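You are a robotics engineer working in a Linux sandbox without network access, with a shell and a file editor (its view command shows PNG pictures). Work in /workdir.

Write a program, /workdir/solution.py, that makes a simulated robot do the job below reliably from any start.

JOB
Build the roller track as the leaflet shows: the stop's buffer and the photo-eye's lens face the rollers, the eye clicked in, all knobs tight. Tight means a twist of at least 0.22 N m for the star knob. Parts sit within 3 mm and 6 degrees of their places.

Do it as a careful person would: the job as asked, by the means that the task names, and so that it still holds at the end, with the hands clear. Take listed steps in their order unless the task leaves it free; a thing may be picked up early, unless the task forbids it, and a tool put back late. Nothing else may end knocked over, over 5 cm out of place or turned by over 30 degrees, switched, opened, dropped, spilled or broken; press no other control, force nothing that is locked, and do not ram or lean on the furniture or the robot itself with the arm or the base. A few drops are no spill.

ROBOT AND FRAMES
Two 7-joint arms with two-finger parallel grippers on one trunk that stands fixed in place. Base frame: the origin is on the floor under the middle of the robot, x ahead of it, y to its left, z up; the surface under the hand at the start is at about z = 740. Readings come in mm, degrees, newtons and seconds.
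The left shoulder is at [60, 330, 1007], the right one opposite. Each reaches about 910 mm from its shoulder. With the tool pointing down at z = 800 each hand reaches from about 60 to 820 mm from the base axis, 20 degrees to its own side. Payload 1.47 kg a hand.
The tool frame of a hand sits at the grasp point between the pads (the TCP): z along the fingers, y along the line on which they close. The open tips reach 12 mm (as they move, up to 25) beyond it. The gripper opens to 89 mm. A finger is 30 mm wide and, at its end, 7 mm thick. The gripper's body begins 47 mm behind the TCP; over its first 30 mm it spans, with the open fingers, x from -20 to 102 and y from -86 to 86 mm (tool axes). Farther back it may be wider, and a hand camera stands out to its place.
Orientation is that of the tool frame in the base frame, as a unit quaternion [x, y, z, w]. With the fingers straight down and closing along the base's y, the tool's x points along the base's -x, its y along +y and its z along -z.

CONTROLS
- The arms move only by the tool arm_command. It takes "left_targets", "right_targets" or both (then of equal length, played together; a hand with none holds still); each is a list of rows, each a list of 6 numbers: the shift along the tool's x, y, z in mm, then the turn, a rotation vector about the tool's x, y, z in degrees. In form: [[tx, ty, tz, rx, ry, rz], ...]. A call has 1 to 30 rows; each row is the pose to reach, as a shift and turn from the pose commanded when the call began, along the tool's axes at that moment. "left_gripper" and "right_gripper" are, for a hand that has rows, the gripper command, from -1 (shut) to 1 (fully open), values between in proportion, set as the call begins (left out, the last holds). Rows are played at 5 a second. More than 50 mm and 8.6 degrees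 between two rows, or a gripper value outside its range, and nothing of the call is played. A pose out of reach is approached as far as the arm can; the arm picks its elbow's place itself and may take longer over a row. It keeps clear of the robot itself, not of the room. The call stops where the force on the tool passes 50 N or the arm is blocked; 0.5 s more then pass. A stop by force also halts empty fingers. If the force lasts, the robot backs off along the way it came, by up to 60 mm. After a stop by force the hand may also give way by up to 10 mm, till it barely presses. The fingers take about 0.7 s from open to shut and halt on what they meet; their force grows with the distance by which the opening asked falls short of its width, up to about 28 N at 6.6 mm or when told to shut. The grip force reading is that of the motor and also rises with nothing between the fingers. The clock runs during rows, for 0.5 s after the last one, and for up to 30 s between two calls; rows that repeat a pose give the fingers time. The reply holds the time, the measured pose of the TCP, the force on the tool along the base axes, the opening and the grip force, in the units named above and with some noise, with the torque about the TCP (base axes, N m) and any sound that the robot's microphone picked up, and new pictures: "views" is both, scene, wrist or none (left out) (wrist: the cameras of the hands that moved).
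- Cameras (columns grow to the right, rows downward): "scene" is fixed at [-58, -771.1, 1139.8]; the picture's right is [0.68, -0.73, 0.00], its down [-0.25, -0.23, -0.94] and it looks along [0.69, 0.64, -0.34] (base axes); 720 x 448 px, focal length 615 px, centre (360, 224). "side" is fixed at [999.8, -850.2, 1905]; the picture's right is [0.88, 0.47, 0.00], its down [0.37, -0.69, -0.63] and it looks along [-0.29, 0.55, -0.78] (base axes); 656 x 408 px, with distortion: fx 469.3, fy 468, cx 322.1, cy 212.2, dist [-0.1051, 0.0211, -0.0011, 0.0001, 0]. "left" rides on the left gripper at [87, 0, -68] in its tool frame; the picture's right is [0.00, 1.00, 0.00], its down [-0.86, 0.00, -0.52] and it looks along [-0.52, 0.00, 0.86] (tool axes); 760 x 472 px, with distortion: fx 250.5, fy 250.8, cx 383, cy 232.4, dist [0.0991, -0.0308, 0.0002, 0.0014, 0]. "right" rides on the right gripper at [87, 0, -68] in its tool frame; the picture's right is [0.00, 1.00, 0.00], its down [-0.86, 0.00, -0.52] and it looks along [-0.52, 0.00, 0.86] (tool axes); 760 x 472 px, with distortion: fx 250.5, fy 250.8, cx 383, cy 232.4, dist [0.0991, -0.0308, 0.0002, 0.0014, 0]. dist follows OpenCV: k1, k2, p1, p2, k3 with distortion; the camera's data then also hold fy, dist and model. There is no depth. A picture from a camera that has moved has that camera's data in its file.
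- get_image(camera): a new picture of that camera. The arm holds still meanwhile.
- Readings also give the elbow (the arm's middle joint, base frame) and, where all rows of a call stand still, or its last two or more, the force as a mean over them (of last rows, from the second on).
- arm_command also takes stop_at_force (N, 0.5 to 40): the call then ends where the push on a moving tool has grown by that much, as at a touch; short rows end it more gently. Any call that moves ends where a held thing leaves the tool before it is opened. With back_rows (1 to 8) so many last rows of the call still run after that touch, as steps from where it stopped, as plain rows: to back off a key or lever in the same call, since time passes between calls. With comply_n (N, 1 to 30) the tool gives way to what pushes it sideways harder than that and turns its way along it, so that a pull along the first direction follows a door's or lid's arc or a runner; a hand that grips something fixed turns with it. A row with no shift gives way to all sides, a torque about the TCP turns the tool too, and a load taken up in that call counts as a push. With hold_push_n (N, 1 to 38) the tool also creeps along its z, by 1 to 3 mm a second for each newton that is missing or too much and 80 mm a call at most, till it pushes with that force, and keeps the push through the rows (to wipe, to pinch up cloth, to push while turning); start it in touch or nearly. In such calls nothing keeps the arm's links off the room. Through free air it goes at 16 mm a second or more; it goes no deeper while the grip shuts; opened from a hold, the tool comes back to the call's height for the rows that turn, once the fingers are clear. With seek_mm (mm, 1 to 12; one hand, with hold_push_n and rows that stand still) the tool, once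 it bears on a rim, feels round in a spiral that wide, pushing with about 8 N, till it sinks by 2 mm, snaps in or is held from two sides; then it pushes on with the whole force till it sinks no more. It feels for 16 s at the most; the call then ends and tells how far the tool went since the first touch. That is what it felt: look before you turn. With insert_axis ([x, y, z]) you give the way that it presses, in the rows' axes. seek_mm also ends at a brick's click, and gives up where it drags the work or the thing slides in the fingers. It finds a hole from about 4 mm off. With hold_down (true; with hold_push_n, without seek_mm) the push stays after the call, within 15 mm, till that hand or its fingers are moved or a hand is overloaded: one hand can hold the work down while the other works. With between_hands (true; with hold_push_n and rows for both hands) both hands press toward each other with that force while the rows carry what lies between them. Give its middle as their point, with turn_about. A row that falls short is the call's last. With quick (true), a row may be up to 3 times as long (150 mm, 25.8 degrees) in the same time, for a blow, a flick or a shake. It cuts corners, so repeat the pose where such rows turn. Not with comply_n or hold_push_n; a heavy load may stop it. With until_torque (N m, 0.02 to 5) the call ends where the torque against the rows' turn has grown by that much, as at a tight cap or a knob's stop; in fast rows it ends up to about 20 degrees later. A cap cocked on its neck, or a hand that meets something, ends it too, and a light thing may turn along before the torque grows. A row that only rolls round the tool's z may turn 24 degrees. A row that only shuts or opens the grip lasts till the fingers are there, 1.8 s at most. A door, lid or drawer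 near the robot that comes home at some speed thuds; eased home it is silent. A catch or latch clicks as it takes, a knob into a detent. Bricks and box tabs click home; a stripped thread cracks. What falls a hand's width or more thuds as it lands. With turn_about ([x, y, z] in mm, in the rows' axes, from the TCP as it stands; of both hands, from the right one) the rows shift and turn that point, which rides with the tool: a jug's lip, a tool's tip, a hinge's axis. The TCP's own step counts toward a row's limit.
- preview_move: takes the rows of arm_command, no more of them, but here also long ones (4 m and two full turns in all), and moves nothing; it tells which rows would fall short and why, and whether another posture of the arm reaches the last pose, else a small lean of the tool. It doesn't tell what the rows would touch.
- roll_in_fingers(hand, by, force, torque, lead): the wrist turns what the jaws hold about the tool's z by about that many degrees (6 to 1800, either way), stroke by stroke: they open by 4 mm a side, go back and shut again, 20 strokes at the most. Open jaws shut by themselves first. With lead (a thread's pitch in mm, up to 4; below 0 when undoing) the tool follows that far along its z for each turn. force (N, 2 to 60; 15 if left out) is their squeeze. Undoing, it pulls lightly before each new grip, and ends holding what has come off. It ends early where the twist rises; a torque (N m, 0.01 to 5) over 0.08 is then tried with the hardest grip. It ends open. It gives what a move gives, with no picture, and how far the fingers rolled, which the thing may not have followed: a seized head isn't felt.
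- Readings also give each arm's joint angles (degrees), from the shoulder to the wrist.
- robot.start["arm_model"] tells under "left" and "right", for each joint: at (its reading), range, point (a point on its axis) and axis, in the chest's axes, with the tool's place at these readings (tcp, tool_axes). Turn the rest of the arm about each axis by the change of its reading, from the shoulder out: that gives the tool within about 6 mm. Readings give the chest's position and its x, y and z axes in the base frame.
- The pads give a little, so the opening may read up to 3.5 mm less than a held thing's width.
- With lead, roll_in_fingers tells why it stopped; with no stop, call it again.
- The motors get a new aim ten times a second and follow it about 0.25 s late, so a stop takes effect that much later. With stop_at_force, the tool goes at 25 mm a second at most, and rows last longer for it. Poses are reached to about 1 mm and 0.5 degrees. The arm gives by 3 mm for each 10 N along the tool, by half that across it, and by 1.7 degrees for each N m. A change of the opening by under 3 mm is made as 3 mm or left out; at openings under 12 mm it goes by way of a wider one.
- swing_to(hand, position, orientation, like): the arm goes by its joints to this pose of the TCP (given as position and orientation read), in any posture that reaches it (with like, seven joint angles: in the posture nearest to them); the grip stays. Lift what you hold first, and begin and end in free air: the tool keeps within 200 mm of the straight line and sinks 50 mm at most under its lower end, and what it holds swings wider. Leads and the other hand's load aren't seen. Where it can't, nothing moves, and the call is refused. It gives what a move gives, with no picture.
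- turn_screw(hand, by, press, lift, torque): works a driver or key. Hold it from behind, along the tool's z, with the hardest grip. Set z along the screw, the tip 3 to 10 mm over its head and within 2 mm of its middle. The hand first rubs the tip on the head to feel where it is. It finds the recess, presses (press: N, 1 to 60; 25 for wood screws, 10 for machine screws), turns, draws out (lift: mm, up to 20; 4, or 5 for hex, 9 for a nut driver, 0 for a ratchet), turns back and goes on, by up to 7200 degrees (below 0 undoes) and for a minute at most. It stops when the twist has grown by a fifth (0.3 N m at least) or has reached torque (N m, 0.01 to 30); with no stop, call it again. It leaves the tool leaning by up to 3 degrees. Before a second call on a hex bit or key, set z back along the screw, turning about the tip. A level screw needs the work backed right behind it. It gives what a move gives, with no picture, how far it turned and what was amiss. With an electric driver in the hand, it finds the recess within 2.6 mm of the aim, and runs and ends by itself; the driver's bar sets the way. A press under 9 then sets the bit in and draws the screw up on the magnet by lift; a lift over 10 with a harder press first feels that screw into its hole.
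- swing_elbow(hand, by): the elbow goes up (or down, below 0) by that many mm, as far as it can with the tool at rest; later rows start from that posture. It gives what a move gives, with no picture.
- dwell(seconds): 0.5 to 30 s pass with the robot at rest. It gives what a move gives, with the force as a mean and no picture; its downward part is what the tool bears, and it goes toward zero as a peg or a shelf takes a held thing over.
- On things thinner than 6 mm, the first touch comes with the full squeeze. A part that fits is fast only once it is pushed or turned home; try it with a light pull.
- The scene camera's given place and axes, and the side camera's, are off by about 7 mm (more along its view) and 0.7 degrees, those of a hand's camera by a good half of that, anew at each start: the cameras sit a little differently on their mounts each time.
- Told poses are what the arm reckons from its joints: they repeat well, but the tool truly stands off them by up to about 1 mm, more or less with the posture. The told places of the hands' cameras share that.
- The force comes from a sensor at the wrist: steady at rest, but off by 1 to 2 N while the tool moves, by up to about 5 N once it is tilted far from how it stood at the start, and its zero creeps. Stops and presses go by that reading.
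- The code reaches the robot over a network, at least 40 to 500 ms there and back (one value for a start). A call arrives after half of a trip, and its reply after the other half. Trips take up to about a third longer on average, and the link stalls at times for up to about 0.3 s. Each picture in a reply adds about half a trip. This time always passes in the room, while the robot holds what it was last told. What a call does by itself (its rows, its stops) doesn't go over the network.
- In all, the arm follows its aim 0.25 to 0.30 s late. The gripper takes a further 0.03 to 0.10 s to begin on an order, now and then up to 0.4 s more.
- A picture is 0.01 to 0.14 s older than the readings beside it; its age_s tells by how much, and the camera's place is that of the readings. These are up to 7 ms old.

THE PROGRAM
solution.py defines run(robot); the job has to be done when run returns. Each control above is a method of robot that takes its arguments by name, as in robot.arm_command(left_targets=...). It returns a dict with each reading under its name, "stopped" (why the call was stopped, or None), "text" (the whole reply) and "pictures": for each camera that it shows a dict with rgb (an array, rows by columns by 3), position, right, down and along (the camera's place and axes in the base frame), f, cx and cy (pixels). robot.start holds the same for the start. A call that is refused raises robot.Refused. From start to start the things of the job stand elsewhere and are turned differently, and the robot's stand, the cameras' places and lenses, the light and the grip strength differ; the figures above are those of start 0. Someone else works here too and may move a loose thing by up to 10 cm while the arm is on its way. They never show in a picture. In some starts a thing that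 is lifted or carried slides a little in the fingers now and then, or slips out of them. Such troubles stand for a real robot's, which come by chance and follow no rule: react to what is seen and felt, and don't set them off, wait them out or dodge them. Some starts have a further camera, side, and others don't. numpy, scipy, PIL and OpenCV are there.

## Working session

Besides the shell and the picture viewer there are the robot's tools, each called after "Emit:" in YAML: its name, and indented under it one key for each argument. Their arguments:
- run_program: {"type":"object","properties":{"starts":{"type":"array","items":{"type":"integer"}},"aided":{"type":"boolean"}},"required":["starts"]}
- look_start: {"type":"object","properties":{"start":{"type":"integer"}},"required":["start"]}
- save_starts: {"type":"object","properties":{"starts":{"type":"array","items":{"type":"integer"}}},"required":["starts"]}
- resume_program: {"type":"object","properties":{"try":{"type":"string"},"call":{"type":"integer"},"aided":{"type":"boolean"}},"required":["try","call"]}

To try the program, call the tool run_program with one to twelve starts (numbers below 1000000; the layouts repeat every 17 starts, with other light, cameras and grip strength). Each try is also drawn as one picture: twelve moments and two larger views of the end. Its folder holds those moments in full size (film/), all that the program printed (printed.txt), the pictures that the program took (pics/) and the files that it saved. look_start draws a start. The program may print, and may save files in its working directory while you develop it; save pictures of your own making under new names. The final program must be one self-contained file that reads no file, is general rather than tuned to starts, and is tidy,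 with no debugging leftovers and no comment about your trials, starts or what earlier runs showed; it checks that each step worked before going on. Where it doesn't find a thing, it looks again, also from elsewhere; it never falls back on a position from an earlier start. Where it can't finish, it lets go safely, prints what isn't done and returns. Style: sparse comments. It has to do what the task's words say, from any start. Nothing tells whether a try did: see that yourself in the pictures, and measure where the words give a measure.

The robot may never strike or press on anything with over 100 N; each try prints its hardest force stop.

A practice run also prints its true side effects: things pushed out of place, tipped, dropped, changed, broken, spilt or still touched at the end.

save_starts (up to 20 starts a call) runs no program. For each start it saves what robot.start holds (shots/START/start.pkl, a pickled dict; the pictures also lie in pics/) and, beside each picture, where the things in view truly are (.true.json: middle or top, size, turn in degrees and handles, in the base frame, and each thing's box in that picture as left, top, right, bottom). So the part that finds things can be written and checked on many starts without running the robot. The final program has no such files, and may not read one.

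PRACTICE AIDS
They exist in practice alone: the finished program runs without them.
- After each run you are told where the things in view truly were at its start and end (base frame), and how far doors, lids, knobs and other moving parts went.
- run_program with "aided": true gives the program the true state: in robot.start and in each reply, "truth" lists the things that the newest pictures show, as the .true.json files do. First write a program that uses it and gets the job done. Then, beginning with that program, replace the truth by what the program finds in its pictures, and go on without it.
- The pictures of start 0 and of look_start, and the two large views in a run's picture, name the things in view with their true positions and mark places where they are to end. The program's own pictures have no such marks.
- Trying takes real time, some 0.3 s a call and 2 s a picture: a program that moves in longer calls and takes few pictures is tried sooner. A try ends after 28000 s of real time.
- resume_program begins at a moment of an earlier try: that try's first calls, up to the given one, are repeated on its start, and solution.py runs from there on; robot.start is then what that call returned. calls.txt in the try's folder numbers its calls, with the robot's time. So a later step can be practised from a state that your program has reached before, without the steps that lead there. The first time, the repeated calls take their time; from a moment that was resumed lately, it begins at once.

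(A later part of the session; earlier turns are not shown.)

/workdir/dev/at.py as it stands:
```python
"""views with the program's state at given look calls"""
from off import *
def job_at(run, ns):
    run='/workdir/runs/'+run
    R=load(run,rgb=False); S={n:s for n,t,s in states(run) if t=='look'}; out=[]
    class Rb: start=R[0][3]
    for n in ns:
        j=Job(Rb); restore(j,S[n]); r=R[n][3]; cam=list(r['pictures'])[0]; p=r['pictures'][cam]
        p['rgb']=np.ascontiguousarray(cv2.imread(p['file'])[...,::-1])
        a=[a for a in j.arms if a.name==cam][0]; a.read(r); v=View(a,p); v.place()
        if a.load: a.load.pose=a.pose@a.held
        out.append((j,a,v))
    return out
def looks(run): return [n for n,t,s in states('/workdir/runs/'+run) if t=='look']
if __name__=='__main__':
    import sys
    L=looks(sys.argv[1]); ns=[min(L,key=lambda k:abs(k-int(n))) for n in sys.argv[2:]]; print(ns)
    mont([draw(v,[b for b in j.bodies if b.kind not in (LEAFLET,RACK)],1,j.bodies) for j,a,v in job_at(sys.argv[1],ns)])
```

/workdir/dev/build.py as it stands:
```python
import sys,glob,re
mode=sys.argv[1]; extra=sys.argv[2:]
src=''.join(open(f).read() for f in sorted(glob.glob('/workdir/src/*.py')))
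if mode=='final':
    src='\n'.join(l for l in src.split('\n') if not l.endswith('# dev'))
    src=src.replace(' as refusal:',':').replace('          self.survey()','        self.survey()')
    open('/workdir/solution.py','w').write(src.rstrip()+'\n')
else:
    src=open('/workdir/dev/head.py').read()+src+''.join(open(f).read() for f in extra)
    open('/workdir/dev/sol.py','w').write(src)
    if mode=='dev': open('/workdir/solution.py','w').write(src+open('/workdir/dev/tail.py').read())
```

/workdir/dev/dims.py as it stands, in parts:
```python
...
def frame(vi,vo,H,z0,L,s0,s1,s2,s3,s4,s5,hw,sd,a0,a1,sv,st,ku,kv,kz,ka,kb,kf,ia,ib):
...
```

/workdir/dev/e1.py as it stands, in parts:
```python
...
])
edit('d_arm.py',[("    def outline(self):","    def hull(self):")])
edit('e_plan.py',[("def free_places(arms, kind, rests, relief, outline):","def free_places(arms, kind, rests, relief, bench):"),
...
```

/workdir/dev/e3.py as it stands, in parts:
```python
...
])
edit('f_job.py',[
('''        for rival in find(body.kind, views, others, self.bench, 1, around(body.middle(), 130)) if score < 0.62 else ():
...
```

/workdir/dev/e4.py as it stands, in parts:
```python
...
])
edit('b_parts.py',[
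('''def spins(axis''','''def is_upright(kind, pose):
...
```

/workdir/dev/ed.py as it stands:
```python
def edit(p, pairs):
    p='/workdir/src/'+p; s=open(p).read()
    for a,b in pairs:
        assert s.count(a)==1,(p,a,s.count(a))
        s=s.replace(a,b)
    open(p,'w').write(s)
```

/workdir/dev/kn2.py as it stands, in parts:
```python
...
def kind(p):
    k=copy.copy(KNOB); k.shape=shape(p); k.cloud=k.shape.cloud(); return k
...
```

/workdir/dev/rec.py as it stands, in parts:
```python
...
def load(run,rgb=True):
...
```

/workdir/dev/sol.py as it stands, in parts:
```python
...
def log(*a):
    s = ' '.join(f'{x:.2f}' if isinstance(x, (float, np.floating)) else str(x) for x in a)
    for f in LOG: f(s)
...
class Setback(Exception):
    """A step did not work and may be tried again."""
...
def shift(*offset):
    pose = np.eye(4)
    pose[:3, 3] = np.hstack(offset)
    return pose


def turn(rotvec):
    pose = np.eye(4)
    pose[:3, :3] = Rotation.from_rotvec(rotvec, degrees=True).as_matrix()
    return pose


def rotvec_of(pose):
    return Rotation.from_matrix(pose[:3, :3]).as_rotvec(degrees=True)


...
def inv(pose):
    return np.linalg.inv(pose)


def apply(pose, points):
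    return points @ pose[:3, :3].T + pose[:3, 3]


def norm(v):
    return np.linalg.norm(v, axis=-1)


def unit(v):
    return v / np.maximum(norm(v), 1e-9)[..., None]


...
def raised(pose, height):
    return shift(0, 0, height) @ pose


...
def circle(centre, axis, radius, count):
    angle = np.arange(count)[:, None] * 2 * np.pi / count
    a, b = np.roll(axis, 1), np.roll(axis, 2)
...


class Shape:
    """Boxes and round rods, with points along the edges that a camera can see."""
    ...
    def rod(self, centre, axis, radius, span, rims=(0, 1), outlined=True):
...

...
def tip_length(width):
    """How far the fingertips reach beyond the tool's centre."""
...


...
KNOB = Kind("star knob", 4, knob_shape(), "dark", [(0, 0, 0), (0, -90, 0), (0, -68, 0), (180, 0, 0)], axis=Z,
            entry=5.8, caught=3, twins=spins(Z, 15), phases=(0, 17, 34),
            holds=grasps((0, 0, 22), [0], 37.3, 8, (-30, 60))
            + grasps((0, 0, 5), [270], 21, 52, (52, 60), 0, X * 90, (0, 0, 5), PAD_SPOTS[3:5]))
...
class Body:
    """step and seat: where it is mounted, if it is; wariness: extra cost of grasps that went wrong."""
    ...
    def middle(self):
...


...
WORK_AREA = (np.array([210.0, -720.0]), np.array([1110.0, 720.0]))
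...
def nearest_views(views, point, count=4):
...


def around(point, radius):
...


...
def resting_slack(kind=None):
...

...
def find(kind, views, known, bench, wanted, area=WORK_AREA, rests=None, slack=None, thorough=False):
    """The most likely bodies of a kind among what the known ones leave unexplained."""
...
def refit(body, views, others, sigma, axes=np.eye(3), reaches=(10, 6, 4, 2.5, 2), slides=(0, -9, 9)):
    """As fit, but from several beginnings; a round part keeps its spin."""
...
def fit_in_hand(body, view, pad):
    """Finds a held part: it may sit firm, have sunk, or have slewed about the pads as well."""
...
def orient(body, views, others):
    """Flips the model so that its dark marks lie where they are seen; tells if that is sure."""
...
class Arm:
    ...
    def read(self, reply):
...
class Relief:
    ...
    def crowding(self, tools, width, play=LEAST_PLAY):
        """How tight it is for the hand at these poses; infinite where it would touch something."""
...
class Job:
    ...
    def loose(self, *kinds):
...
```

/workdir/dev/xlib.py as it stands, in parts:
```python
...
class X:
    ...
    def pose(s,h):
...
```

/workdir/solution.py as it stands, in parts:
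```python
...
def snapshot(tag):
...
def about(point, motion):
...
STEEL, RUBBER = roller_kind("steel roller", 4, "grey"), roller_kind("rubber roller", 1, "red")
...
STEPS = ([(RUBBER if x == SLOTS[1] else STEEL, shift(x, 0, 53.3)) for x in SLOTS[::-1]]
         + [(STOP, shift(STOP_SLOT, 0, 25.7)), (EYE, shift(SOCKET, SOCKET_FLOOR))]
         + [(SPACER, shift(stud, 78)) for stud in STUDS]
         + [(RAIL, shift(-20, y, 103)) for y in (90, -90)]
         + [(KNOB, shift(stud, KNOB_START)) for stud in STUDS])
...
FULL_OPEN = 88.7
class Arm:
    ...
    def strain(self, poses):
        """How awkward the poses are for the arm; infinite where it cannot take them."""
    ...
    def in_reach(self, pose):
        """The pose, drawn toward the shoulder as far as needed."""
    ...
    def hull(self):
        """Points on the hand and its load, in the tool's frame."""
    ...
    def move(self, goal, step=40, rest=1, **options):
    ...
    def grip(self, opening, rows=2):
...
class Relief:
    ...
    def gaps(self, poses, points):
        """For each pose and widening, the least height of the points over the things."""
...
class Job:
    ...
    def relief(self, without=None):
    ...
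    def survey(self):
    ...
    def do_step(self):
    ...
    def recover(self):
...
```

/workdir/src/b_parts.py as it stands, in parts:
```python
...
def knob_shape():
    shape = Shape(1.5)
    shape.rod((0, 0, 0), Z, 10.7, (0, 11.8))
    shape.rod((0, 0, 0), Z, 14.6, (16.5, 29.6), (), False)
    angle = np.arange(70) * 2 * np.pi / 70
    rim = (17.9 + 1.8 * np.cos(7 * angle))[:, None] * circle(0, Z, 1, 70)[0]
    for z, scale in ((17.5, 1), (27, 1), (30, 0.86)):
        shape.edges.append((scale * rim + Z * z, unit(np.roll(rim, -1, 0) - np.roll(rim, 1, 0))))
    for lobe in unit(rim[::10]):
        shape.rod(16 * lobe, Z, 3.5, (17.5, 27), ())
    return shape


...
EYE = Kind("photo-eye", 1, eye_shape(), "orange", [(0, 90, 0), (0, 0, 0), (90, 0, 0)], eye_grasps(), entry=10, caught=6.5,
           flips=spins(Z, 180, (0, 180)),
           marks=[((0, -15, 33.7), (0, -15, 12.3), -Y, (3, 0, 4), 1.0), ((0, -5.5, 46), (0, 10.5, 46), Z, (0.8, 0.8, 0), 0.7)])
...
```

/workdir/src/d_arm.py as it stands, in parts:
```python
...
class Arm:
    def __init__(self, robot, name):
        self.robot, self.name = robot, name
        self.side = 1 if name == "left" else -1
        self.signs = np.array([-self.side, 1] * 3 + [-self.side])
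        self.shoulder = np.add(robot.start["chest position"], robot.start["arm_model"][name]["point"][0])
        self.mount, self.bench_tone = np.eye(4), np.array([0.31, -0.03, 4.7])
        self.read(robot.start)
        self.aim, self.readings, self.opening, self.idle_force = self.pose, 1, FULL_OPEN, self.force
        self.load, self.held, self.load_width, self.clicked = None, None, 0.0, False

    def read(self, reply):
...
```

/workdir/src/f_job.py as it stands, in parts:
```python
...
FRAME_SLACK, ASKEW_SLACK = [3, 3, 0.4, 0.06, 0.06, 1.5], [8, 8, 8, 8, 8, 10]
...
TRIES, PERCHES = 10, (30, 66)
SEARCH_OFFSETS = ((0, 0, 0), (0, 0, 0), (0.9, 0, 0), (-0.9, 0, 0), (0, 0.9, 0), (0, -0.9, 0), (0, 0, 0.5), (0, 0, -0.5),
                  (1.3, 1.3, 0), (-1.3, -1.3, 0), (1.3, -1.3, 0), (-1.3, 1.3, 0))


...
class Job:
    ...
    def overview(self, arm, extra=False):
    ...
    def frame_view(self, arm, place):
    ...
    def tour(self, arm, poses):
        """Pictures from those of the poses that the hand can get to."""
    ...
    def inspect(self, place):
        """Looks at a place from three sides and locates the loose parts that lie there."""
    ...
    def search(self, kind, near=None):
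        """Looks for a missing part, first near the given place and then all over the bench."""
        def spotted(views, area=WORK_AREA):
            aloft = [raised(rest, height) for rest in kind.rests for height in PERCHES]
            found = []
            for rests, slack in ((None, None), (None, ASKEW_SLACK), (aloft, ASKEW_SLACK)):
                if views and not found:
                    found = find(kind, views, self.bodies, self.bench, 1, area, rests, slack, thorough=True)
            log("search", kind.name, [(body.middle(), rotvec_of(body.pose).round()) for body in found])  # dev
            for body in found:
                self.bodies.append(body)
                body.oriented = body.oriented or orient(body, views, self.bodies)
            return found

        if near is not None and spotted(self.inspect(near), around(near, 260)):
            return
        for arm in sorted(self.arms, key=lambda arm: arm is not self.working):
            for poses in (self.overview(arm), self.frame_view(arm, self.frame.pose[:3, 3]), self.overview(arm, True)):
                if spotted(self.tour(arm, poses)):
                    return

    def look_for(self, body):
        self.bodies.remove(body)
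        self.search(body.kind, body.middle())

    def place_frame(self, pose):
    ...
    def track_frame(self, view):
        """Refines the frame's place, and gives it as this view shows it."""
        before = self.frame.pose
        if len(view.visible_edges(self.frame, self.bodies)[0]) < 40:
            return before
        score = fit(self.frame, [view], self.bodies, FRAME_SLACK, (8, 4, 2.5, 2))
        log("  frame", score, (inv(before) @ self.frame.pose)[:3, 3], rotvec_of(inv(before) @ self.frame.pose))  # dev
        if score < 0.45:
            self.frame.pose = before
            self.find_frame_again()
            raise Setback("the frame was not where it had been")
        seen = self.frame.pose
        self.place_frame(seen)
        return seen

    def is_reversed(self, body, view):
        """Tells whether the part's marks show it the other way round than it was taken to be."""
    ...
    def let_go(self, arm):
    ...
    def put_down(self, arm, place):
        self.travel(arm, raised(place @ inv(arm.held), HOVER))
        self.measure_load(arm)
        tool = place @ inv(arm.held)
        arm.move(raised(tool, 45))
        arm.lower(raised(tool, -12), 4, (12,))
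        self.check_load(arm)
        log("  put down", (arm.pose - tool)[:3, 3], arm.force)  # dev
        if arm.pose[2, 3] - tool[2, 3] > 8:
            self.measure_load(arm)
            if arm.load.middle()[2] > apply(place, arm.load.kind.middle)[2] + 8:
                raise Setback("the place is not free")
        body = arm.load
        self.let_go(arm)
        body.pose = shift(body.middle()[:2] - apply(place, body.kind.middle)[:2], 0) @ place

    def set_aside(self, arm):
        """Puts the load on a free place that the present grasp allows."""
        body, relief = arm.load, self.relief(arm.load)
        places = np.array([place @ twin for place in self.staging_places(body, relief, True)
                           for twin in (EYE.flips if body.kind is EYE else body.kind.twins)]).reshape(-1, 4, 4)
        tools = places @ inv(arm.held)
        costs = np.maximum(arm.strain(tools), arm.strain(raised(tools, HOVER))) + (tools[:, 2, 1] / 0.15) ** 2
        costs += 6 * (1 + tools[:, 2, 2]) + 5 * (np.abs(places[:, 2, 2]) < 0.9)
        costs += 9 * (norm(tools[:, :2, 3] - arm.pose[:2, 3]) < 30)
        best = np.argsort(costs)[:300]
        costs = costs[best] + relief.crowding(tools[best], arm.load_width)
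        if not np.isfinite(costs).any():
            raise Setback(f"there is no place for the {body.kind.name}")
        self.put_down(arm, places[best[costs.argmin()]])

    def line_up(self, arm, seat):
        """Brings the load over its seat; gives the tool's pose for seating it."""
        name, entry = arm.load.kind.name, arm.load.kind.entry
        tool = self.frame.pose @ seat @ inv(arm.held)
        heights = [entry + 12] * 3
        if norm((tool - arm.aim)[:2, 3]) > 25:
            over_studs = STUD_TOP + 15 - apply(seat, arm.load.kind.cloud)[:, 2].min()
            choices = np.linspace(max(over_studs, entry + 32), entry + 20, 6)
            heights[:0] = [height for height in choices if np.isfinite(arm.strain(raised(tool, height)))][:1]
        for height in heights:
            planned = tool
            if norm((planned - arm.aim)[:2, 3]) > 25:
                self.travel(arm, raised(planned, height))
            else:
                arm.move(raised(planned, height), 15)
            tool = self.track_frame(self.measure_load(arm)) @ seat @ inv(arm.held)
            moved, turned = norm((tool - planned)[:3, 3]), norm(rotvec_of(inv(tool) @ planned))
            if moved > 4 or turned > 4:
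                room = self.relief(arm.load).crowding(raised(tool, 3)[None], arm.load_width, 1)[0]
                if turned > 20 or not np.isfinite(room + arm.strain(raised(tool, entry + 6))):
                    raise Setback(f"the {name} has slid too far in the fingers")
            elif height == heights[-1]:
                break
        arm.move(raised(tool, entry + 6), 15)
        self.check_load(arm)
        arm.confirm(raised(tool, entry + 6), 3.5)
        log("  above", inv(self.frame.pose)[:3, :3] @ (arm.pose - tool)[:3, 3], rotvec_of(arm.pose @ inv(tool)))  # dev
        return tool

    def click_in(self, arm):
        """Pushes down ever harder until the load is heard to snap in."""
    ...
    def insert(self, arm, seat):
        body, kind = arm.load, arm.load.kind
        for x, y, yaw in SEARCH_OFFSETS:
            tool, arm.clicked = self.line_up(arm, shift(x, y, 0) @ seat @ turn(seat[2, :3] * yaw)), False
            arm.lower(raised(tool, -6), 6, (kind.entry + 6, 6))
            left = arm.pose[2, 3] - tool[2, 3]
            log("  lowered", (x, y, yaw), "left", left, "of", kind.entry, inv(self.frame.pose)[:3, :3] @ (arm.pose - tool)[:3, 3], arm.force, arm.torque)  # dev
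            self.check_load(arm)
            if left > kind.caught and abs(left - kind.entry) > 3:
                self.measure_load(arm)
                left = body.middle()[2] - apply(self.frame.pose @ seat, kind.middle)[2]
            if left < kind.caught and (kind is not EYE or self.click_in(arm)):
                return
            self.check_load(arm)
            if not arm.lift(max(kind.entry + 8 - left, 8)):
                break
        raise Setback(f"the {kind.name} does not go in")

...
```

View /workdir/v/a.png

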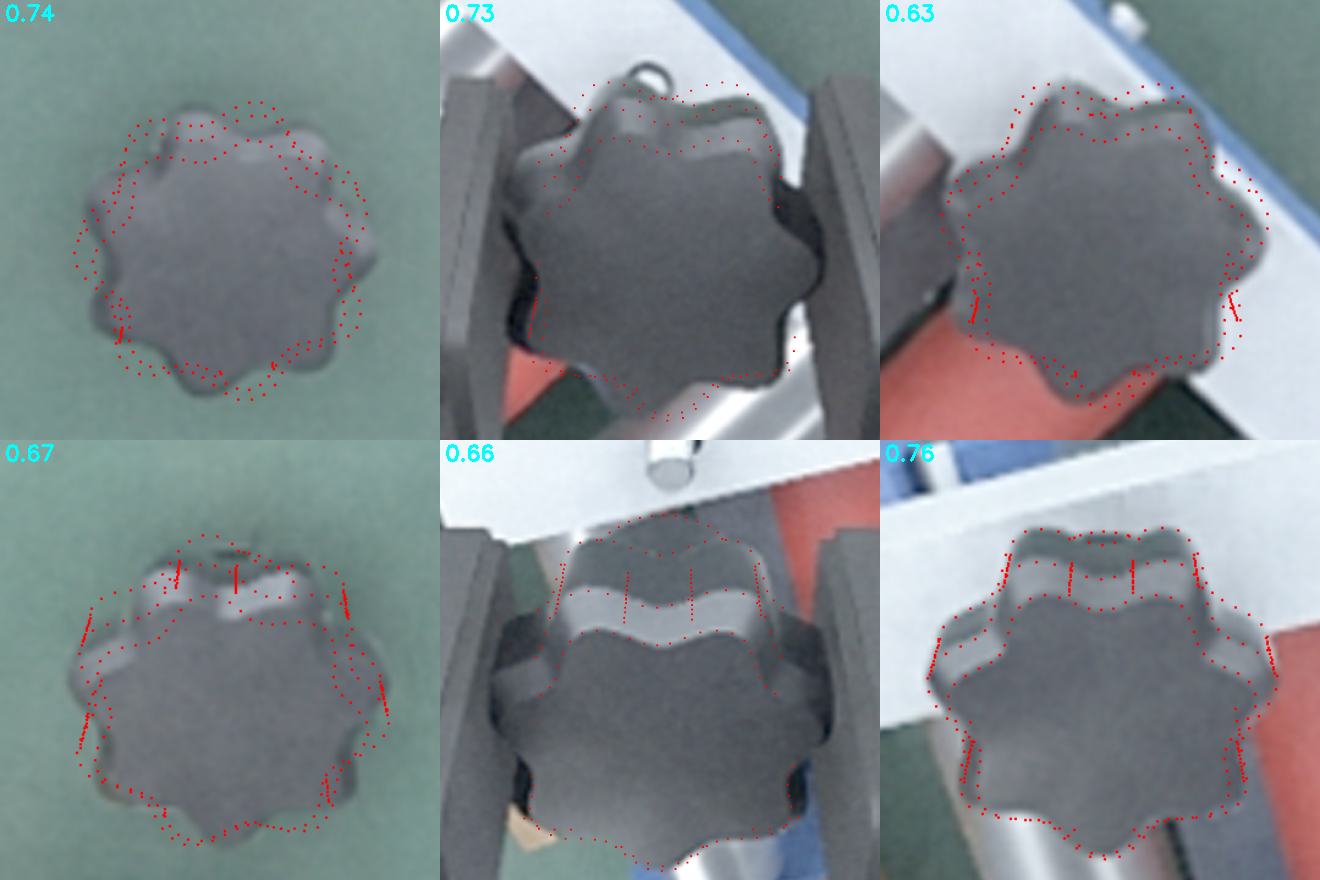

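```bash
cd /workdir/dev && cat > t6.py <<'EOF'
from at import *
import sys,re,time,pickle
def mk(outl,rings,amp=1.8,r0=17.9,lobe_r=3.5):
    shape = Shape(1.5)
    shape.rod((0, 0, 0), Z, 10.7, (0, 11.8))
    shape.rod((0, 0, 0), Z, 14.6, (16.5, 29.6), (), False)
    angle = np.arange(70) * 2 * np.pi / 70
    rim = (r0 + amp * np.cos(7 * angle))[:, None] * circle(0, Z, 1, 70)[0]
    for z, scale in rings:
        shape.edges.append((scale * rim + Z * z, unit(np.roll(rim, -1, 0) - np.roll(rim, 1, 0))))
    for lobe in unit(rim[::10]):
        shape.rod(16 * lobe, Z, lobe_r, (17.5, 27), (), outl)
    return shape
R3=((17.5, 1), (27, 1), (30, 0.86))
VAR={'cur':mk(True,R3),'nolines':mk(False,R3),'nolines2':mk(False,((18.5, 1), (27, 1), (30, 0.86))),'two':mk(False,((18, 1),(27, 1))),'top':mk(False,((27, 1),(30,.86)))}
E=[]
for run in sys.argv[1:]:
    txt=open('/workdir/runs/'+run+'/log.txt').read()
    first=int(re.findall(r'\[(\d+) \d+\] move star knob',txt)[0])
    end=min([int(x) for x in re.findall(r'\[(\d+) \d+\] SETBACK',txt) if int(x)>first]+[9999])
    ev=[(int(n),k) for n,k in re.findall(r'\[(\d+) \d+\]   (seen star knob|load|verify star knob) ',txt) if first<int(n)<end][:7]
    E+=[(k,x) for (n,k),x in zip(ev,job_at(run,[e[0] for e in ev]))]
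J=job_at('015_start131',[523,525,527,515,529,544,558]); js=J[2][0]; V=[x[2] for x in J]
for b in js.loose(KNOB): js.bodies.remove(b)
for name,shape in VAR.items():
    KNOB.shape=shape; D={}
    for k,(j,a,v) in E:
        if k=='load':
            b=a.load; p=b.pose; m=b.middle(); sc=fit_in_hand(b,v,apply(a.pose,Z*(tip_length(a.load_width)-6)))
        else:
            b=min((b for b in j.bodies if b.kind is KNOB),key=lambda b:norm(b.middle()-a.pose[:3,3])); p=b.pose; m=b.middle()
            sc=refit(b,[v],j.bodies,[3,3,3,2,2,12] if k[0]=='v' else resting_slack())
        D.setdefault(k,[]).append(np.r_[sc,b.middle()-m]); b.pose=p
    print(name)
    for k,v in D.items(): v=np.array(v); print('   ',k,len(v),np.percentile(v[:,0],[0,10,50]),np.median(v[:,1:],0),v[:,1:].std(0))
    for vs in (V[:3],V[3:4],V[4:5],V[5:6],V[6:7]):
        b=Body(KNOB,shift(755,-252,0)@turn(Z*192)@KNOB.rests[1]); good=refit(b,vs,js.bodies,resting_slack())
        bad=max(refit(Body(KNOB,shift(757,-252,0)@turn(Z*y)@r),vs,js.bodies,resting_slack()) for y,r in [(0,KNOB.rests[0]),(0,KNOB.rests[3])]+[(y,KNOB.rests[i]) for i in (1,2) for y in (12,72,120,265,320)])
        print('    side %.2f / %.2f'%(good,bad),end='')
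    print()
EOF
python3 t6.py 014_start119 014_start122 014_start124 014_start133 015_start120 015_start126 015_start128 015_start135
```

```text
cur
    seen star knob 15 [0.48 0.59 0.68] [ 0.13 -0.17 -0.  ] [0.35 0.46 0.  ]
    load 30 [0.54 0.57 0.66] [-0.14 -0.31  0.02] [0.25 0.17 1.84]
    verify star knob 8 [0.62 0.63 0.7 ] [0.08 0.09 0.28] [0.27 0.19 0.41]
    side 0.67 / 0.45    side 0.64 / 0.46    side 0.66 / 0.45    side 0.68 / 0.42    side 0.73 / 0.40
nolines
    seen star knob 15 [0.49 0.6  0.73] [ 0.14 -0.11 -0.  ] [0.37 0.4  0.  ]
    load 30 [0.61 0.64 0.7 ] [-0.15 -0.31 -0.13] [0.25 0.22 1.85]
    verify star knob 8 [0.66 0.66 0.71] [-0.1   0.14 -0.06] [0.22 0.25 0.37]
    side 0.68 / 0.43    side 0.69 / 0.47    side 0.71 / 0.47    side 0.73 / 0.44    side 0.71 / 0.39
nolines2
    seen star knob 15 [0.49 0.6  0.74] [ 0.08 -0.13 -0.  ] [0.38 0.41 0.  ]
    load 30 [0.55 0.61 0.71] [-0.05 -0.22 -0.09] [0.24 0.23 1.85]
    verify star knob 8 [0.67 0.67 0.7 ] [0.05 0.11 0.07] [0.21 0.24 0.33]
    side 0.65 / 0.44    side 0.68 / 0.47    side 0.68 / 0.47    side 0.68 / 0.43    side 0.70 / 0.39
two
    seen star knob 15 [0.48 0.66 0.77] [ 0.18 -0.18 -0.  ] [0.35 0.42 0.  ]
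    load 30 [0.57 0.64 0.74] [-0.02 -0.22  0.18] [0.23 0.25 1.87]
    verify star knob 8 [0.75 0.77 0.79] [-0.08  0.11 -0.29] [0.2  0.3  0.35]
    side 0.63 / 0.44    side 0.67 / 0.50    side 0.69 / 0.55    side 0.69 / 0.45    side 0.71 / 0.46
top
    seen star knob 15 [0.51 0.66 0.78] [ 0.09 -0.09 -0.  ] [0.37 0.47 0.  ]
    load 30 [0.58 0.64 0.69] [-0.11 -0.28 -0.15] [0.26 0.23 1.83]
    verify star knob 8 [0.65 0.65 0.69] [-0.04  0.09 -0.07] [0.24 0.27 0.38]
    side 0.73 / 0.45    side 0.77 / 0.46    side 0.78 / 0.47    side 0.78 / 0.46    side 0.81 / 0.41
```

```bash
cd /workdir/dev && cat > e5.py <<'EOF'
from ed import edit
edit('b_parts.py',[('shape.rod(16 * lobe, Z, 3.5, (17.5, 27), ())','shape.rod(16 * lobe, Z, 3.5, (17.5, 27), (), False)')])
edit('d_arm.py',[('''        self.load, self.held, self.load_width, self.clicked = None, None, 0.0, False
''','''        self.load, self.held, self.load_width = None, None, 0.0
        self.load_seen, self.clicked = False, False
''')])
edit('f_job.py',[
('''                  (1.3, 1.3, 0), (-1.3, -1.3, 0), (1.3, -1.3, 0), (-1.3, 1.3, 0))
''','''                  (1.3, 1.3, 0), (-1.3, -1.3, 0), (1.3, -1.3, 0), (-1.3, 1.3, 0),
                  (2.4, 0, 0), (-2.4, 0, 0), (0, 2.4, 0), (0, -2.4, 0))
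'''),
('''        """Looks for a missing part, first near the given place and then all over the bench."""
        def spotted(views, area=WORK_AREA):
            aloft = [raised(rest, height) for rest in kind.rests for height in PERCHES]
            found = []
            for rests, slack in ((None, None), (None, ASKEW_SLACK), (aloft, ASKEW_SLACK)):
                if views and not found:
                    found = find(kind, views, self.bodies, self.bench, 1, area, rests, slack, thorough=True)
            log("search", kind.name, [(body.middle(), rotvec_of(body.pose).round()) for body in found])  # dev
            for body in found:
                self.bodies.append(body)
                body.oriented = body.oriented or orient(body, views, self.bodies)
            return found

        if near is not None and spotted(self.inspect(near), around(near, 260)):
            return
        for arm in sorted(self.arms, key=lambda arm: arm is not self.working):
            for poses in (self.overview(arm), self.frame_view(arm, self.frame.pose[:3, 3]), self.overview(arm, True)):
                if spotted(self.tour(arm, poses)):
                    return

    def look_for(self, body):
        self.bodies.remove(body)
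        self.search(body.kind, body.middle())
''','''        """Looks for a missing part near the given place, then all over the bench, and at last on top of things."""
        def spotted(views, area=WORK_AREA, rests=None):
            for slack in (None, ASKEW_SLACK) if views else ():
                for body in find(kind, views, self.bodies, self.bench, 1, area, rests, slack, thorough=True):
                    log("search", kind.name, body.middle(), rotvec_of(body.pose).round(), slack, refit(Body(kind, body.pose), nearest_views(views, body.middle()), self.bodies, FRAME_SLACK))  # dev
                    self.bodies.append(body)
                    body.oriented = body.oriented or orient(body, views, self.bodies)
                    return True
            log("search", kind.name, "nothing")  # dev
            return False

        every_view = [] if near is None else self.inspect(near)
        if every_view and spotted(every_view, around(near, 260)):
            return
        for arm in sorted(self.arms, key=lambda arm: arm is not self.working):
            for poses in (self.overview(arm), self.frame_view(arm, self.frame.pose[:3, 3]), self.overview(arm, True)):
                new = self.tour(arm, poses)
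                every_view += new
                if spotted(new):
                    return
        spotted(every_view, rests=[raised(rest, height) for rest in kind.rests for height in PERCHES])

    def look_for(self, body):
        if body in self.bodies:
            self.bodies.remove(body)
            self.search(body.kind, body.middle())
'''),
('''        if score < 0.45:
            body.pose = arm.pose @ arm.held
        backward = score > 0.45 and self.is_reversed(body, view)
''','''        arm.load_seen = score > 0.5
        if not arm.load_seen:
            body.pose = arm.pose @ arm.held
        backward = arm.load_seen and self.is_reversed(body, view)
'''),
('''            if arm.load.middle()[2] > apply(place, arm.load.kind.middle)[2] + 8:
                raise Setback("the place is not free")
        body = arm.load
        self.let_go(arm)
        body.pose = shift(body.middle()[:2] - apply(place, body.kind.middle)[:2], 0) @ place
''','''            if arm.load_seen and arm.load.middle()[2] > apply(place, arm.load.kind.middle)[2] + 8:
                raise Setback("the place is not free")
        body = arm.load
        self.let_go(arm)
        body.pose = shift(body.middle()[:2] - apply(place, body.kind.middle)[:2], 0) @ place
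        if not arm.load_seen:
            self.look_for(body)
'''),
('''relief.crowding(tools[best], arm.load_width)''','''relief.crowding(raised(tools[best], 6), arm.load_width)'''),
('''            moved, turned = norm((tool - planned)[:3, 3]), norm(rotvec_of(inv(tool) @ planned))
''','''            if not arm.load_seen:
                raise Setback(f"the {name} is not held as it should be")
            moved, turned = norm((tool - planned)[:3, 3]), norm(rotvec_of(inv(tool) @ planned))
'''),
('''            if left > kind.caught and abs(left - kind.entry) > 3:
''','''            if not -4.5 < left < kind.caught and abs(left - kind.entry) > 3:
'''),
('''            if left < kind.caught and (kind is not EYE or self.click_in(arm)):
''','''            if -4.5 < left < kind.caught and (kind is not EYE or self.click_in(arm)):
'''),
])
EOF
python3 e5.py && python3 build.py lib; grep -h "lowered" ../runs/01[345]*/log.txt | awk '{for(i=1;i<=NF;i++) if($i=="left") print $(i+3), $(i+1)}' | python3 -c "
import sys,collections,numpy as np
D=collections.defaultdict(list)
for l in sys.stdin:
    a,b=l.split(); D[a].append(float(b))
for k,v in D.items(): v=np.sort(v); print(k,len(v),v[:6],np.median(v),v[-6:])"
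```

```text
24 120 [-0.6  -0.43 -0.43 -0.4  -0.39 -0.33] 0.53 [ 2.41  2.5   2.68 11.45 12.93 13.81]
36 23 [0.09 0.14 0.23 0.43 0.5  0.51] 0.65 [0.85 0.91 0.95 1.07 1.22 1.64]
10 50 [-1.64 -1.13 -0.71 -0.38 -0.14  0.25] 7.04 [ 9.41  9.46  9.75  9.78  9.87 10.14]
63 100 [-2.11 -1.92 -1.1  -1.09 -0.95 -0.76] 0.35 [60.88 62.03 62.11 62.34 62.76 62.79]
31 71 [-0.02  0.15  0.16  0.22  0.27  0.34] 0.97 [31.76 32.01 32.07 32.16 32.41 34.52]
5.80 127 [-5.53 -1.2  -0.61 -0.61 -0.53 -0.51] 1.06 [7.25 7.26 7.35 7.43 7.52 8.22]
```

```bash
cd /workdir/dev && cat > mis.py <<'EOF'


DROPPED = set()
def mischief(job, arm):
    kind = arm.load.kind
    seed = int(abs(job.frame.pose[0, 3] * 100 + job.frame.pose[1, 3] * 10)) + job.step
    rng = np.random.default_rng(seed)
    if job.step in DROPPED or job.step not in (1, 3, 5, 6, 7, 9, 11, 12, 13, 14, 15, 16) or STEPS[job.step][0] is not kind:
        return
    DROPPED.add(job.step)
    h = rng.uniform(50, 100)
    goal = arm.in_reach(raised(arm.aim, h))
    arm.move(goal)
    if kind in (STEEL, RUBBER):
        tilt = turn(Z * rng.uniform(-8, 8)) 
    elif kind.length.any():
        tilt = turn(arm.load.pose[:3, :3] @ kind.length * rng.uniform(-35, 35))
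    else:
        a = rng.uniform(0, 6.28); tilt = turn(np.array([np.cos(a), np.sin(a), 0]) * rng.uniform(15, 35))
    there = about(goal[:3, 3], tilt) @ goal
    if np.isfinite(arm.strain(there)) and job.relief(arm.load).gaps(there[None], arm.hull())[0, 2] > 4:
        arm.move(there)
    log("MISCHIEF", kind.name, h, rotvec_of(arm.pose @ inv(goal)))
    arm.grip(min(arm.load_width + 24, FULL_OPEN), 4)
    arm.move(goal)
    arm.grip(0, 3)


def _no_tighten(self, knob):
    pass
Job.tighten = _no_tighten


def _build(self):
    self.survey()
    while self.step < len(STEPS):
        snapshot("step")
        for attempt in range(7):
            try:
                if attempt:
                    self.recover()
                self.do_step()
                break
            except Setback as setback:
                log("SETBACK", setback); print(self.step, setback)
        else:
            print("GAVE UP", self.step); log("GAVE UP", self.step)
            with suppress(Setback):
                self.recover()
        self.step += 1
Job.build = _build
EOF
python3 build.py dev mis.py && python3 -c "import ast;ast.parse(open('/workdir/solution.py').read())"
```

```text
(no output)
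```

Emit:
run_program:
  starts: [136,138,141,144]

```text
start 136: the program ran to its end; ended at 2067 s after 827 calls; force stops 0; side effects: none; picture: runs/016_start136/film.png
truly, at the start (base frame, mm): track frame middle [562.0, 77.0, 802.0], turned -91.0 degrees; steel roller middle [599.0, 388.0, 770.0], turned 8.0 degrees; rubber roller middle [799.0, 453.0, 759.0], turned -150.0 degrees; steel roller middle [480.0, 372.0, 770.0], turned 8.0 degrees; steel roller middle [658.0, 396.0, 770.0], turned 8.0 degrees; steel roller middle [539.0, 380.0, 770.0], turned 8.0 degrees; end stop middle [340.0, -146.0, 773.0], turned 178.0 degrees; guide rail middle [570.0, -495.0, 749.0], turned -3.0 degrees; spacer middle [508.0, -150.0, 756.0], turned -97.0 degrees; spacer middle [396.0, -112.0, 756.0], turned -71.0 degrees; guide rail middle [617.0, -232.0, 749.0], turned 180.0 degrees; spacer middle [589.0, -436.0, 756.0], turned 98.0 degrees; spacer middle [655.0, -326.0, 756.0], turned 77.0 degrees; photo-eye middle [689.0, -164.0, 750.0], turned -47.0 degrees; star knob middle [561.0, -134.0, 755.0], turned 72.0 degrees; star knob middle [597.0, -304.0, 755.0], turned 97.0 degrees
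truly, at the end (base frame, mm): track frame middle [562.0, 77.0, 802.0], turned -91.0 degrees; steel roller middle [540.0, 97.0, 793.0], turned -91.0 degrees; rubber roller middle [539.0, 157.0, 793.0], turned 89.0 degrees; steel roller middle [540.0, 37.0, 793.0], turned 89.0 degrees; steel roller middle [538.0, -22.0, 793.0], turned 89.0 degrees; steel roller middle [541.0, 217.0, 793.0], turned 89.0 degrees; end stop middle [519.0, -224.0, 750.0], turned -99.0 degrees; guide rail middle [630.0, 97.0, 843.0], turned 89.0 degrees; spacer middle [450.0, 189.0, 818.0], turned 148.0 degrees; spacer middle [449.0, 9.0, 818.0], turned 157.0 degrees; guide rail middle [449.0, 99.0, 843.0], turned -91.0 degrees; spacer middle [629.0, 6.0, 818.0], turned 112.0 degrees; spacer middle [630.0, 187.0, 818.0], turned 121.0 degrees; photo-eye middle [666.0, -42.0, 813.0], turned -91.0 degrees; star knob middle [450.0, 188.0, 874.0], turned -76.0 degrees; star knob middle [630.0, 186.0, 874.0], turned 156.0 degrees
1 the steel roller slipped out
3 the rubber roller slipped out
5 the end stop slipped out
5 the end stop was not where it had been
5 the fingers missed the end stop
5 the fingers missed the end stop
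5 the fingers missed the end stop
5 the fingers missed the end stop
5 the end stop was not where it had been
GAVE UP 5
6 the photo-eye slipped out
7 the spacer slipped out
9 the spacer slipped out
10 the spacer was not where it had been
11 the guide rail slipped out
12 the guide rail slipped out
13 the star knob slipped out
14 the star knob slipped out
15 the star knob slipped out
16 the end stop was not where it had been
16 the fingers missed the end stop
16 the star knob cannot be gripped
16 the star knob cannot be gripped
16 the star knob cannot be gripped
16 the star knob cannot be gripped
16 the star knob cannot be gripped
GAVE UP 16

start 138: the program ran to its end; ended at 3654 s after 1481 calls; force stops 0; side effects: none; picture: runs/016_start138/film.png
truly, at the start (base frame, mm): track frame middle [509.0, -55.0, 802.0], turned -87.0 degrees; steel roller middle [591.0, 313.0, 770.0], turned -4.0 degrees; rubber roller middle [807.0, 249.0, 762.0], turned -93.0 degrees; steel roller middle [397.0, 323.0, 759.0], turned 179.0 degrees; steel roller middle [651.0, 309.0, 770.0], turned -4.0 degrees; steel roller middle [531.0, 316.0, 770.0], turned -4.0 degrees; end stop middle [341.0, 22.0, 773.0], turned 178.0 degrees; guide rail middle [506.0, -288.0, 749.0], turned 1.0 degrees; spacer middle [742.0, -524.0, 756.0], turned 49.0 degrees; spacer middle [338.0, -219.0, 756.0], turned 75.0 degrees; guide rail middle [502.0, -356.0, 749.0], turned 4.0 degrees; spacer middle [719.0, -371.0, 756.0], turned 160.0 degrees; spacer middle [642.0, -486.0, 756.0], turned -7.0 degrees; photo-eye middle [665.0, -570.0, 750.0], turned 83.0 degrees; star knob middle [428.0, -467.0, 755.0], turned 14.0 degrees; star knob middle [791.0, -361.0, 755.0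], turned 166.0 degrees
truly, at the end (base frame, mm): track frame middle [509.0, -55.0, 802.0], turned -87.0 degrees; steel roller middle [485.0, -36.0, 793.0], turned -87.0 degrees; rubber roller middle [482.0, 24.0, 793.0], turned 93.0 degrees; steel roller middle [491.0, -156.0, 793.0], turned -87.0 degrees; steel roller middle [487.0, -96.0, 793.0], turned 93.0 degrees; steel roller middle [478.0, 84.0, 793.0], turned -87.0 degrees; end stop middle [345.0, 22.0, 750.0], turned -176.0 degrees; guide rail middle [395.0, -41.0, 837.0], turned 93.0 degrees; spacer middle [570.0, 59.0, 818.0], turned 121.0 degrees; spacer middle [-16.0, -199.0, 56.0], turned 87.0 degrees; guide rail middle [574.0, -31.0, 843.0], turned 93.0 degrees; spacer middle [579.0, -121.0, 818.0], turned -150.0 degrees; spacer middle [390.0, 50.0, 818.0], turned -71.0 degrees; photo-eye middle [619.0, -167.0, 813.0], turned -87.0 degrees; star knob middle [383.0, -392.0, 755.0], turned 71.0 degrees; star knob middle [832.0, -352.0, 756.0], turned -91.0 degrees
1 the steel roller slipped out
3 the rubber roller slipped out
3 the rubber roller is no longer between the fingers
5 the end stop slipped out
5 the end stop was not where it had been
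5 the end stop cannot be gripped
5 the end stop was not where it had been
5 the end stop was not where it had been
5 the end stop cannot be gripped
5 the end stop cannot be gripped
GAVE UP 5
6 the photo-eye slipped out
6 the hand did not get there
7 the spacer slipped out
9 the spacer slipped out
9 the spacer was not where it had been
10 the spacer cannot be gripped
10 the spacer was not where it had been
10 the fingers missed the spacer
10 the fingers missed the spacer
10 the fingers missed the spacer
10 the spacer was not where it had been
10 the spacer cannot be gripped
GAVE UP 10
11 the guide rail slipped out
12 the guide rail slipped out
12 the guide rail slipped out
13 the star knob slipped out
14 the star knob slipped out
14 the star knob slipped out
14 the star knob does not go in
14 the fingers missed the star knob
14 the fingers missed the star knob
14 the fingers missed the star knob
14 the star knob was not where it had been
GAVE UP 14
15 the star knob slipped out
16 the fingers missed the star knob
16 the fingers missed the star knob
16 the fingers missed the star knob
16 the fingers missed the star knob
16 the fingers missed the star knob
16 the fingers missed the star knob
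16 the fingers missed the star knob
GAVE UP 16

start 141: the program ran to its end; ended at 1589 s after 717 calls; force stops 0; side effects: none; picture: runs/016_start141/film.png
truly, at the start (base frame, mm): track frame middle [592.0, 84.0, 802.0], turned -92.0 degrees; steel roller middle [644.0, 388.0, 770.0], turned 6.0 degrees; rubber roller middle [763.0, 400.0, 770.0], turned 6.0 degrees; steel roller middle [524.0, 376.0, 770.0], turned 6.0 degrees; steel roller middle [703.0, 394.0, 770.0], turned 6.0 degrees; steel roller middle [584.0, 382.0, 770.0], turned 6.0 degrees; end stop middle [413.0, 47.0, 773.0], turned 5.0 degrees; guide rail middle [533.0, -202.0, 749.0], turned 177.0 degrees; spacer middle [449.0, -256.0, 756.0], turned -109.0 degrees; spacer middle [719.0, -201.0, 756.0], turned -116.0 degrees; guide rail middle [615.0, -264.0, 749.0], turned 0.0 degrees; spacer middle [463.0, -407.0, 756.0], turned 140.0 degrees; spacer middle [699.0, -127.0, 756.0], turned 97.0 degrees; photo-eye middle [751.0, -388.0, 750.0], turned -74.0 degrees; star knob middle [531.0, -318.0, 755.0], turned -153.0 degrees; star knob middle [500.0, -144.0, 755.0], turned 15.0 degrees
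truly, at the end (base frame, mm): track frame middle [592.0, 84.0, 802.0], turned -92.0 degrees; steel roller middle [569.0, 105.0, 793.0], turned -92.0 degrees; rubber roller middle [571.0, 165.0, 793.0], turned 88.0 degrees; steel roller middle [565.0, -15.0, 793.0], turned -92.0 degrees; steel roller middle [574.0, 225.0, 793.0], turned 88.0 degrees; steel roller middle [567.0, 46.0, 793.0], turned 88.0 degrees; end stop middle [563.0, -64.0, 799.0], turned -92.0 degrees; guide rail middle [659.0, 102.0, 843.0], turned 88.0 degrees; spacer middle [483.0, 199.0, 818.0], turned 32.0 degrees; spacer middle [476.0, 18.0, 818.0], turned -138.0 degrees; guide rail middle [480.0, 110.0, 843.0], turned 88.0 degrees; spacer middle [656.0, 12.0, 818.0], turned 153.0 degrees; spacer middle [662.0, 192.0, 818.0], turned 109.0 degrees; photo-eye middle [692.0, -38.0, 813.0], turned -92.0 degrees; star knob middle [476.0, 19.0, 874.0], turned 59.0 degrees; star knob middle [483.0, 199.0, 874.0], turned -158.0 degrees
1 the steel roller slipped out
3 the rubber roller slipped out
5 the end stop slipped out
6 the photo-eye slipped out
7 the spacer slipped out
9 the spacer slipped out
11 the guide rail slipped out
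12 the guide rail slipped out
13 the star knob slipped out
14 the star knob slipped out
15 the star knob slipped out
15 the star knob was not where it had been
16 the fingers missed the star knob
16 the star knob slipped out
16 the star knob is not held as it should be

start 144: the program ran to its end; ended at 2479 s after 1042 calls; force stops 0; side effects: track knob2 on the floor; picture: runs/016_start144/film.png
truly, at the start (base frame, mm): track frame middle [582.0, -11.0, 802.0], turned -89.0 degrees; steel roller middle [513.0, 328.0, 770.0], turned -7.0 degrees; rubber roller middle [720.0, 304.0, 762.0], turned -100.0 degrees; steel roller middle [394.0, 343.0, 770.0], turned -7.0 degrees; steel roller middle [573.0, 321.0, 770.0], turned -7.0 degrees; steel roller middle [454.0, 336.0, 770.0], turned -7.0 degrees; end stop middle [396.0, 15.0, 773.0], turned 165.0 degrees; guide rail middle [565.0, -236.0, 749.0], turned -4.0 degrees; spacer middle [369.0, -113.0, 756.0], turned -101.0 degrees; spacer middle [559.0, -429.0, 756.0], turned 131.0 degrees; guide rail middle [609.0, -348.0, 749.0], turned -175.0 degrees; spacer middle [407.0, -551.0, 756.0], turned -129.0 degrees; spacer middle [646.0, -427.0, 756.0], turned 150.0 degrees; photo-eye middle [502.0, -483.0, 750.0], turned 7.0 degrees; star knob middle [599.0, -519.0, 755.0], turned -41.0 degrees; star knob middle [431.0, -322.0, 755.0], turned 140.0 degrees
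truly, at the end (base frame, mm): track frame middle [582.0, -11.0, 802.0], turned -89.0 degrees; steel roller middle [559.0, -52.0, 793.0], turned -89.0 degrees; rubber roller middle [557.0, 68.0, 793.0], turned -89.0 degrees; steel roller middle [557.0, 128.0, 793.0], turned -89.0 degrees; steel roller middle [560.0, -112.0, 793.0], turned -89.0 degrees; steel roller middle [558.0, 8.0, 793.0], turned 91.0 degrees; end stop middle [402.0, 8.0, 750.0], turned -177.0 degrees; guide rail middle [469.0, 8.0, 843.0], turned 91.0 degrees; spacer middle [470.0, -82.0, 818.0], turned -28.0 degrees; spacer middle [467.0, 98.0, 818.0], turned -58.0 degrees; guide rail middle [648.0, 9.0, 843.0], turned -89.0 degrees; spacer middle [650.0, -81.0, 818.0], turned -100.0 degrees; spacer middle [647.0, 100.0, 818.0], turned -179.0 degrees; photo-eye middle [688.0, -128.0, 813.0], turned -89.0 degrees; star knob middle [647.0, 100.0, 874.0], turned 5.0 degrees; star knob middle [649.0, -80.0, 874.0], turned 156.0 degrees
1 the steel roller slipped out
3 the rubber roller slipped out
5 the end stop slipped out
5 the spacer was not where it had been
5 the end stop cannot be gripped
5 the end stop cannot be gripped
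5 the end stop cannot be gripped
5 the end stop cannot be gripped
5 the end stop cannot be gripped
GAVE UP 5
6 the photo-eye slipped out
7 the spacer slipped out
9 the spacer slipped out
11 the guide rail slipped out
12 the guide rail slipped out
13 the star knob slipped out
14 the star knob slipped out
15 the star knob slipped out
16 the star knob cannot be gripped
16 the star knob cannot be gripped
16 the star knob cannot be gripped
16 the star knob cannot be gripped
16 the star knob cannot be gripped
16 the star knob cannot be gripped
16 the star knob cannot be gripped
GAVE UP 16
```

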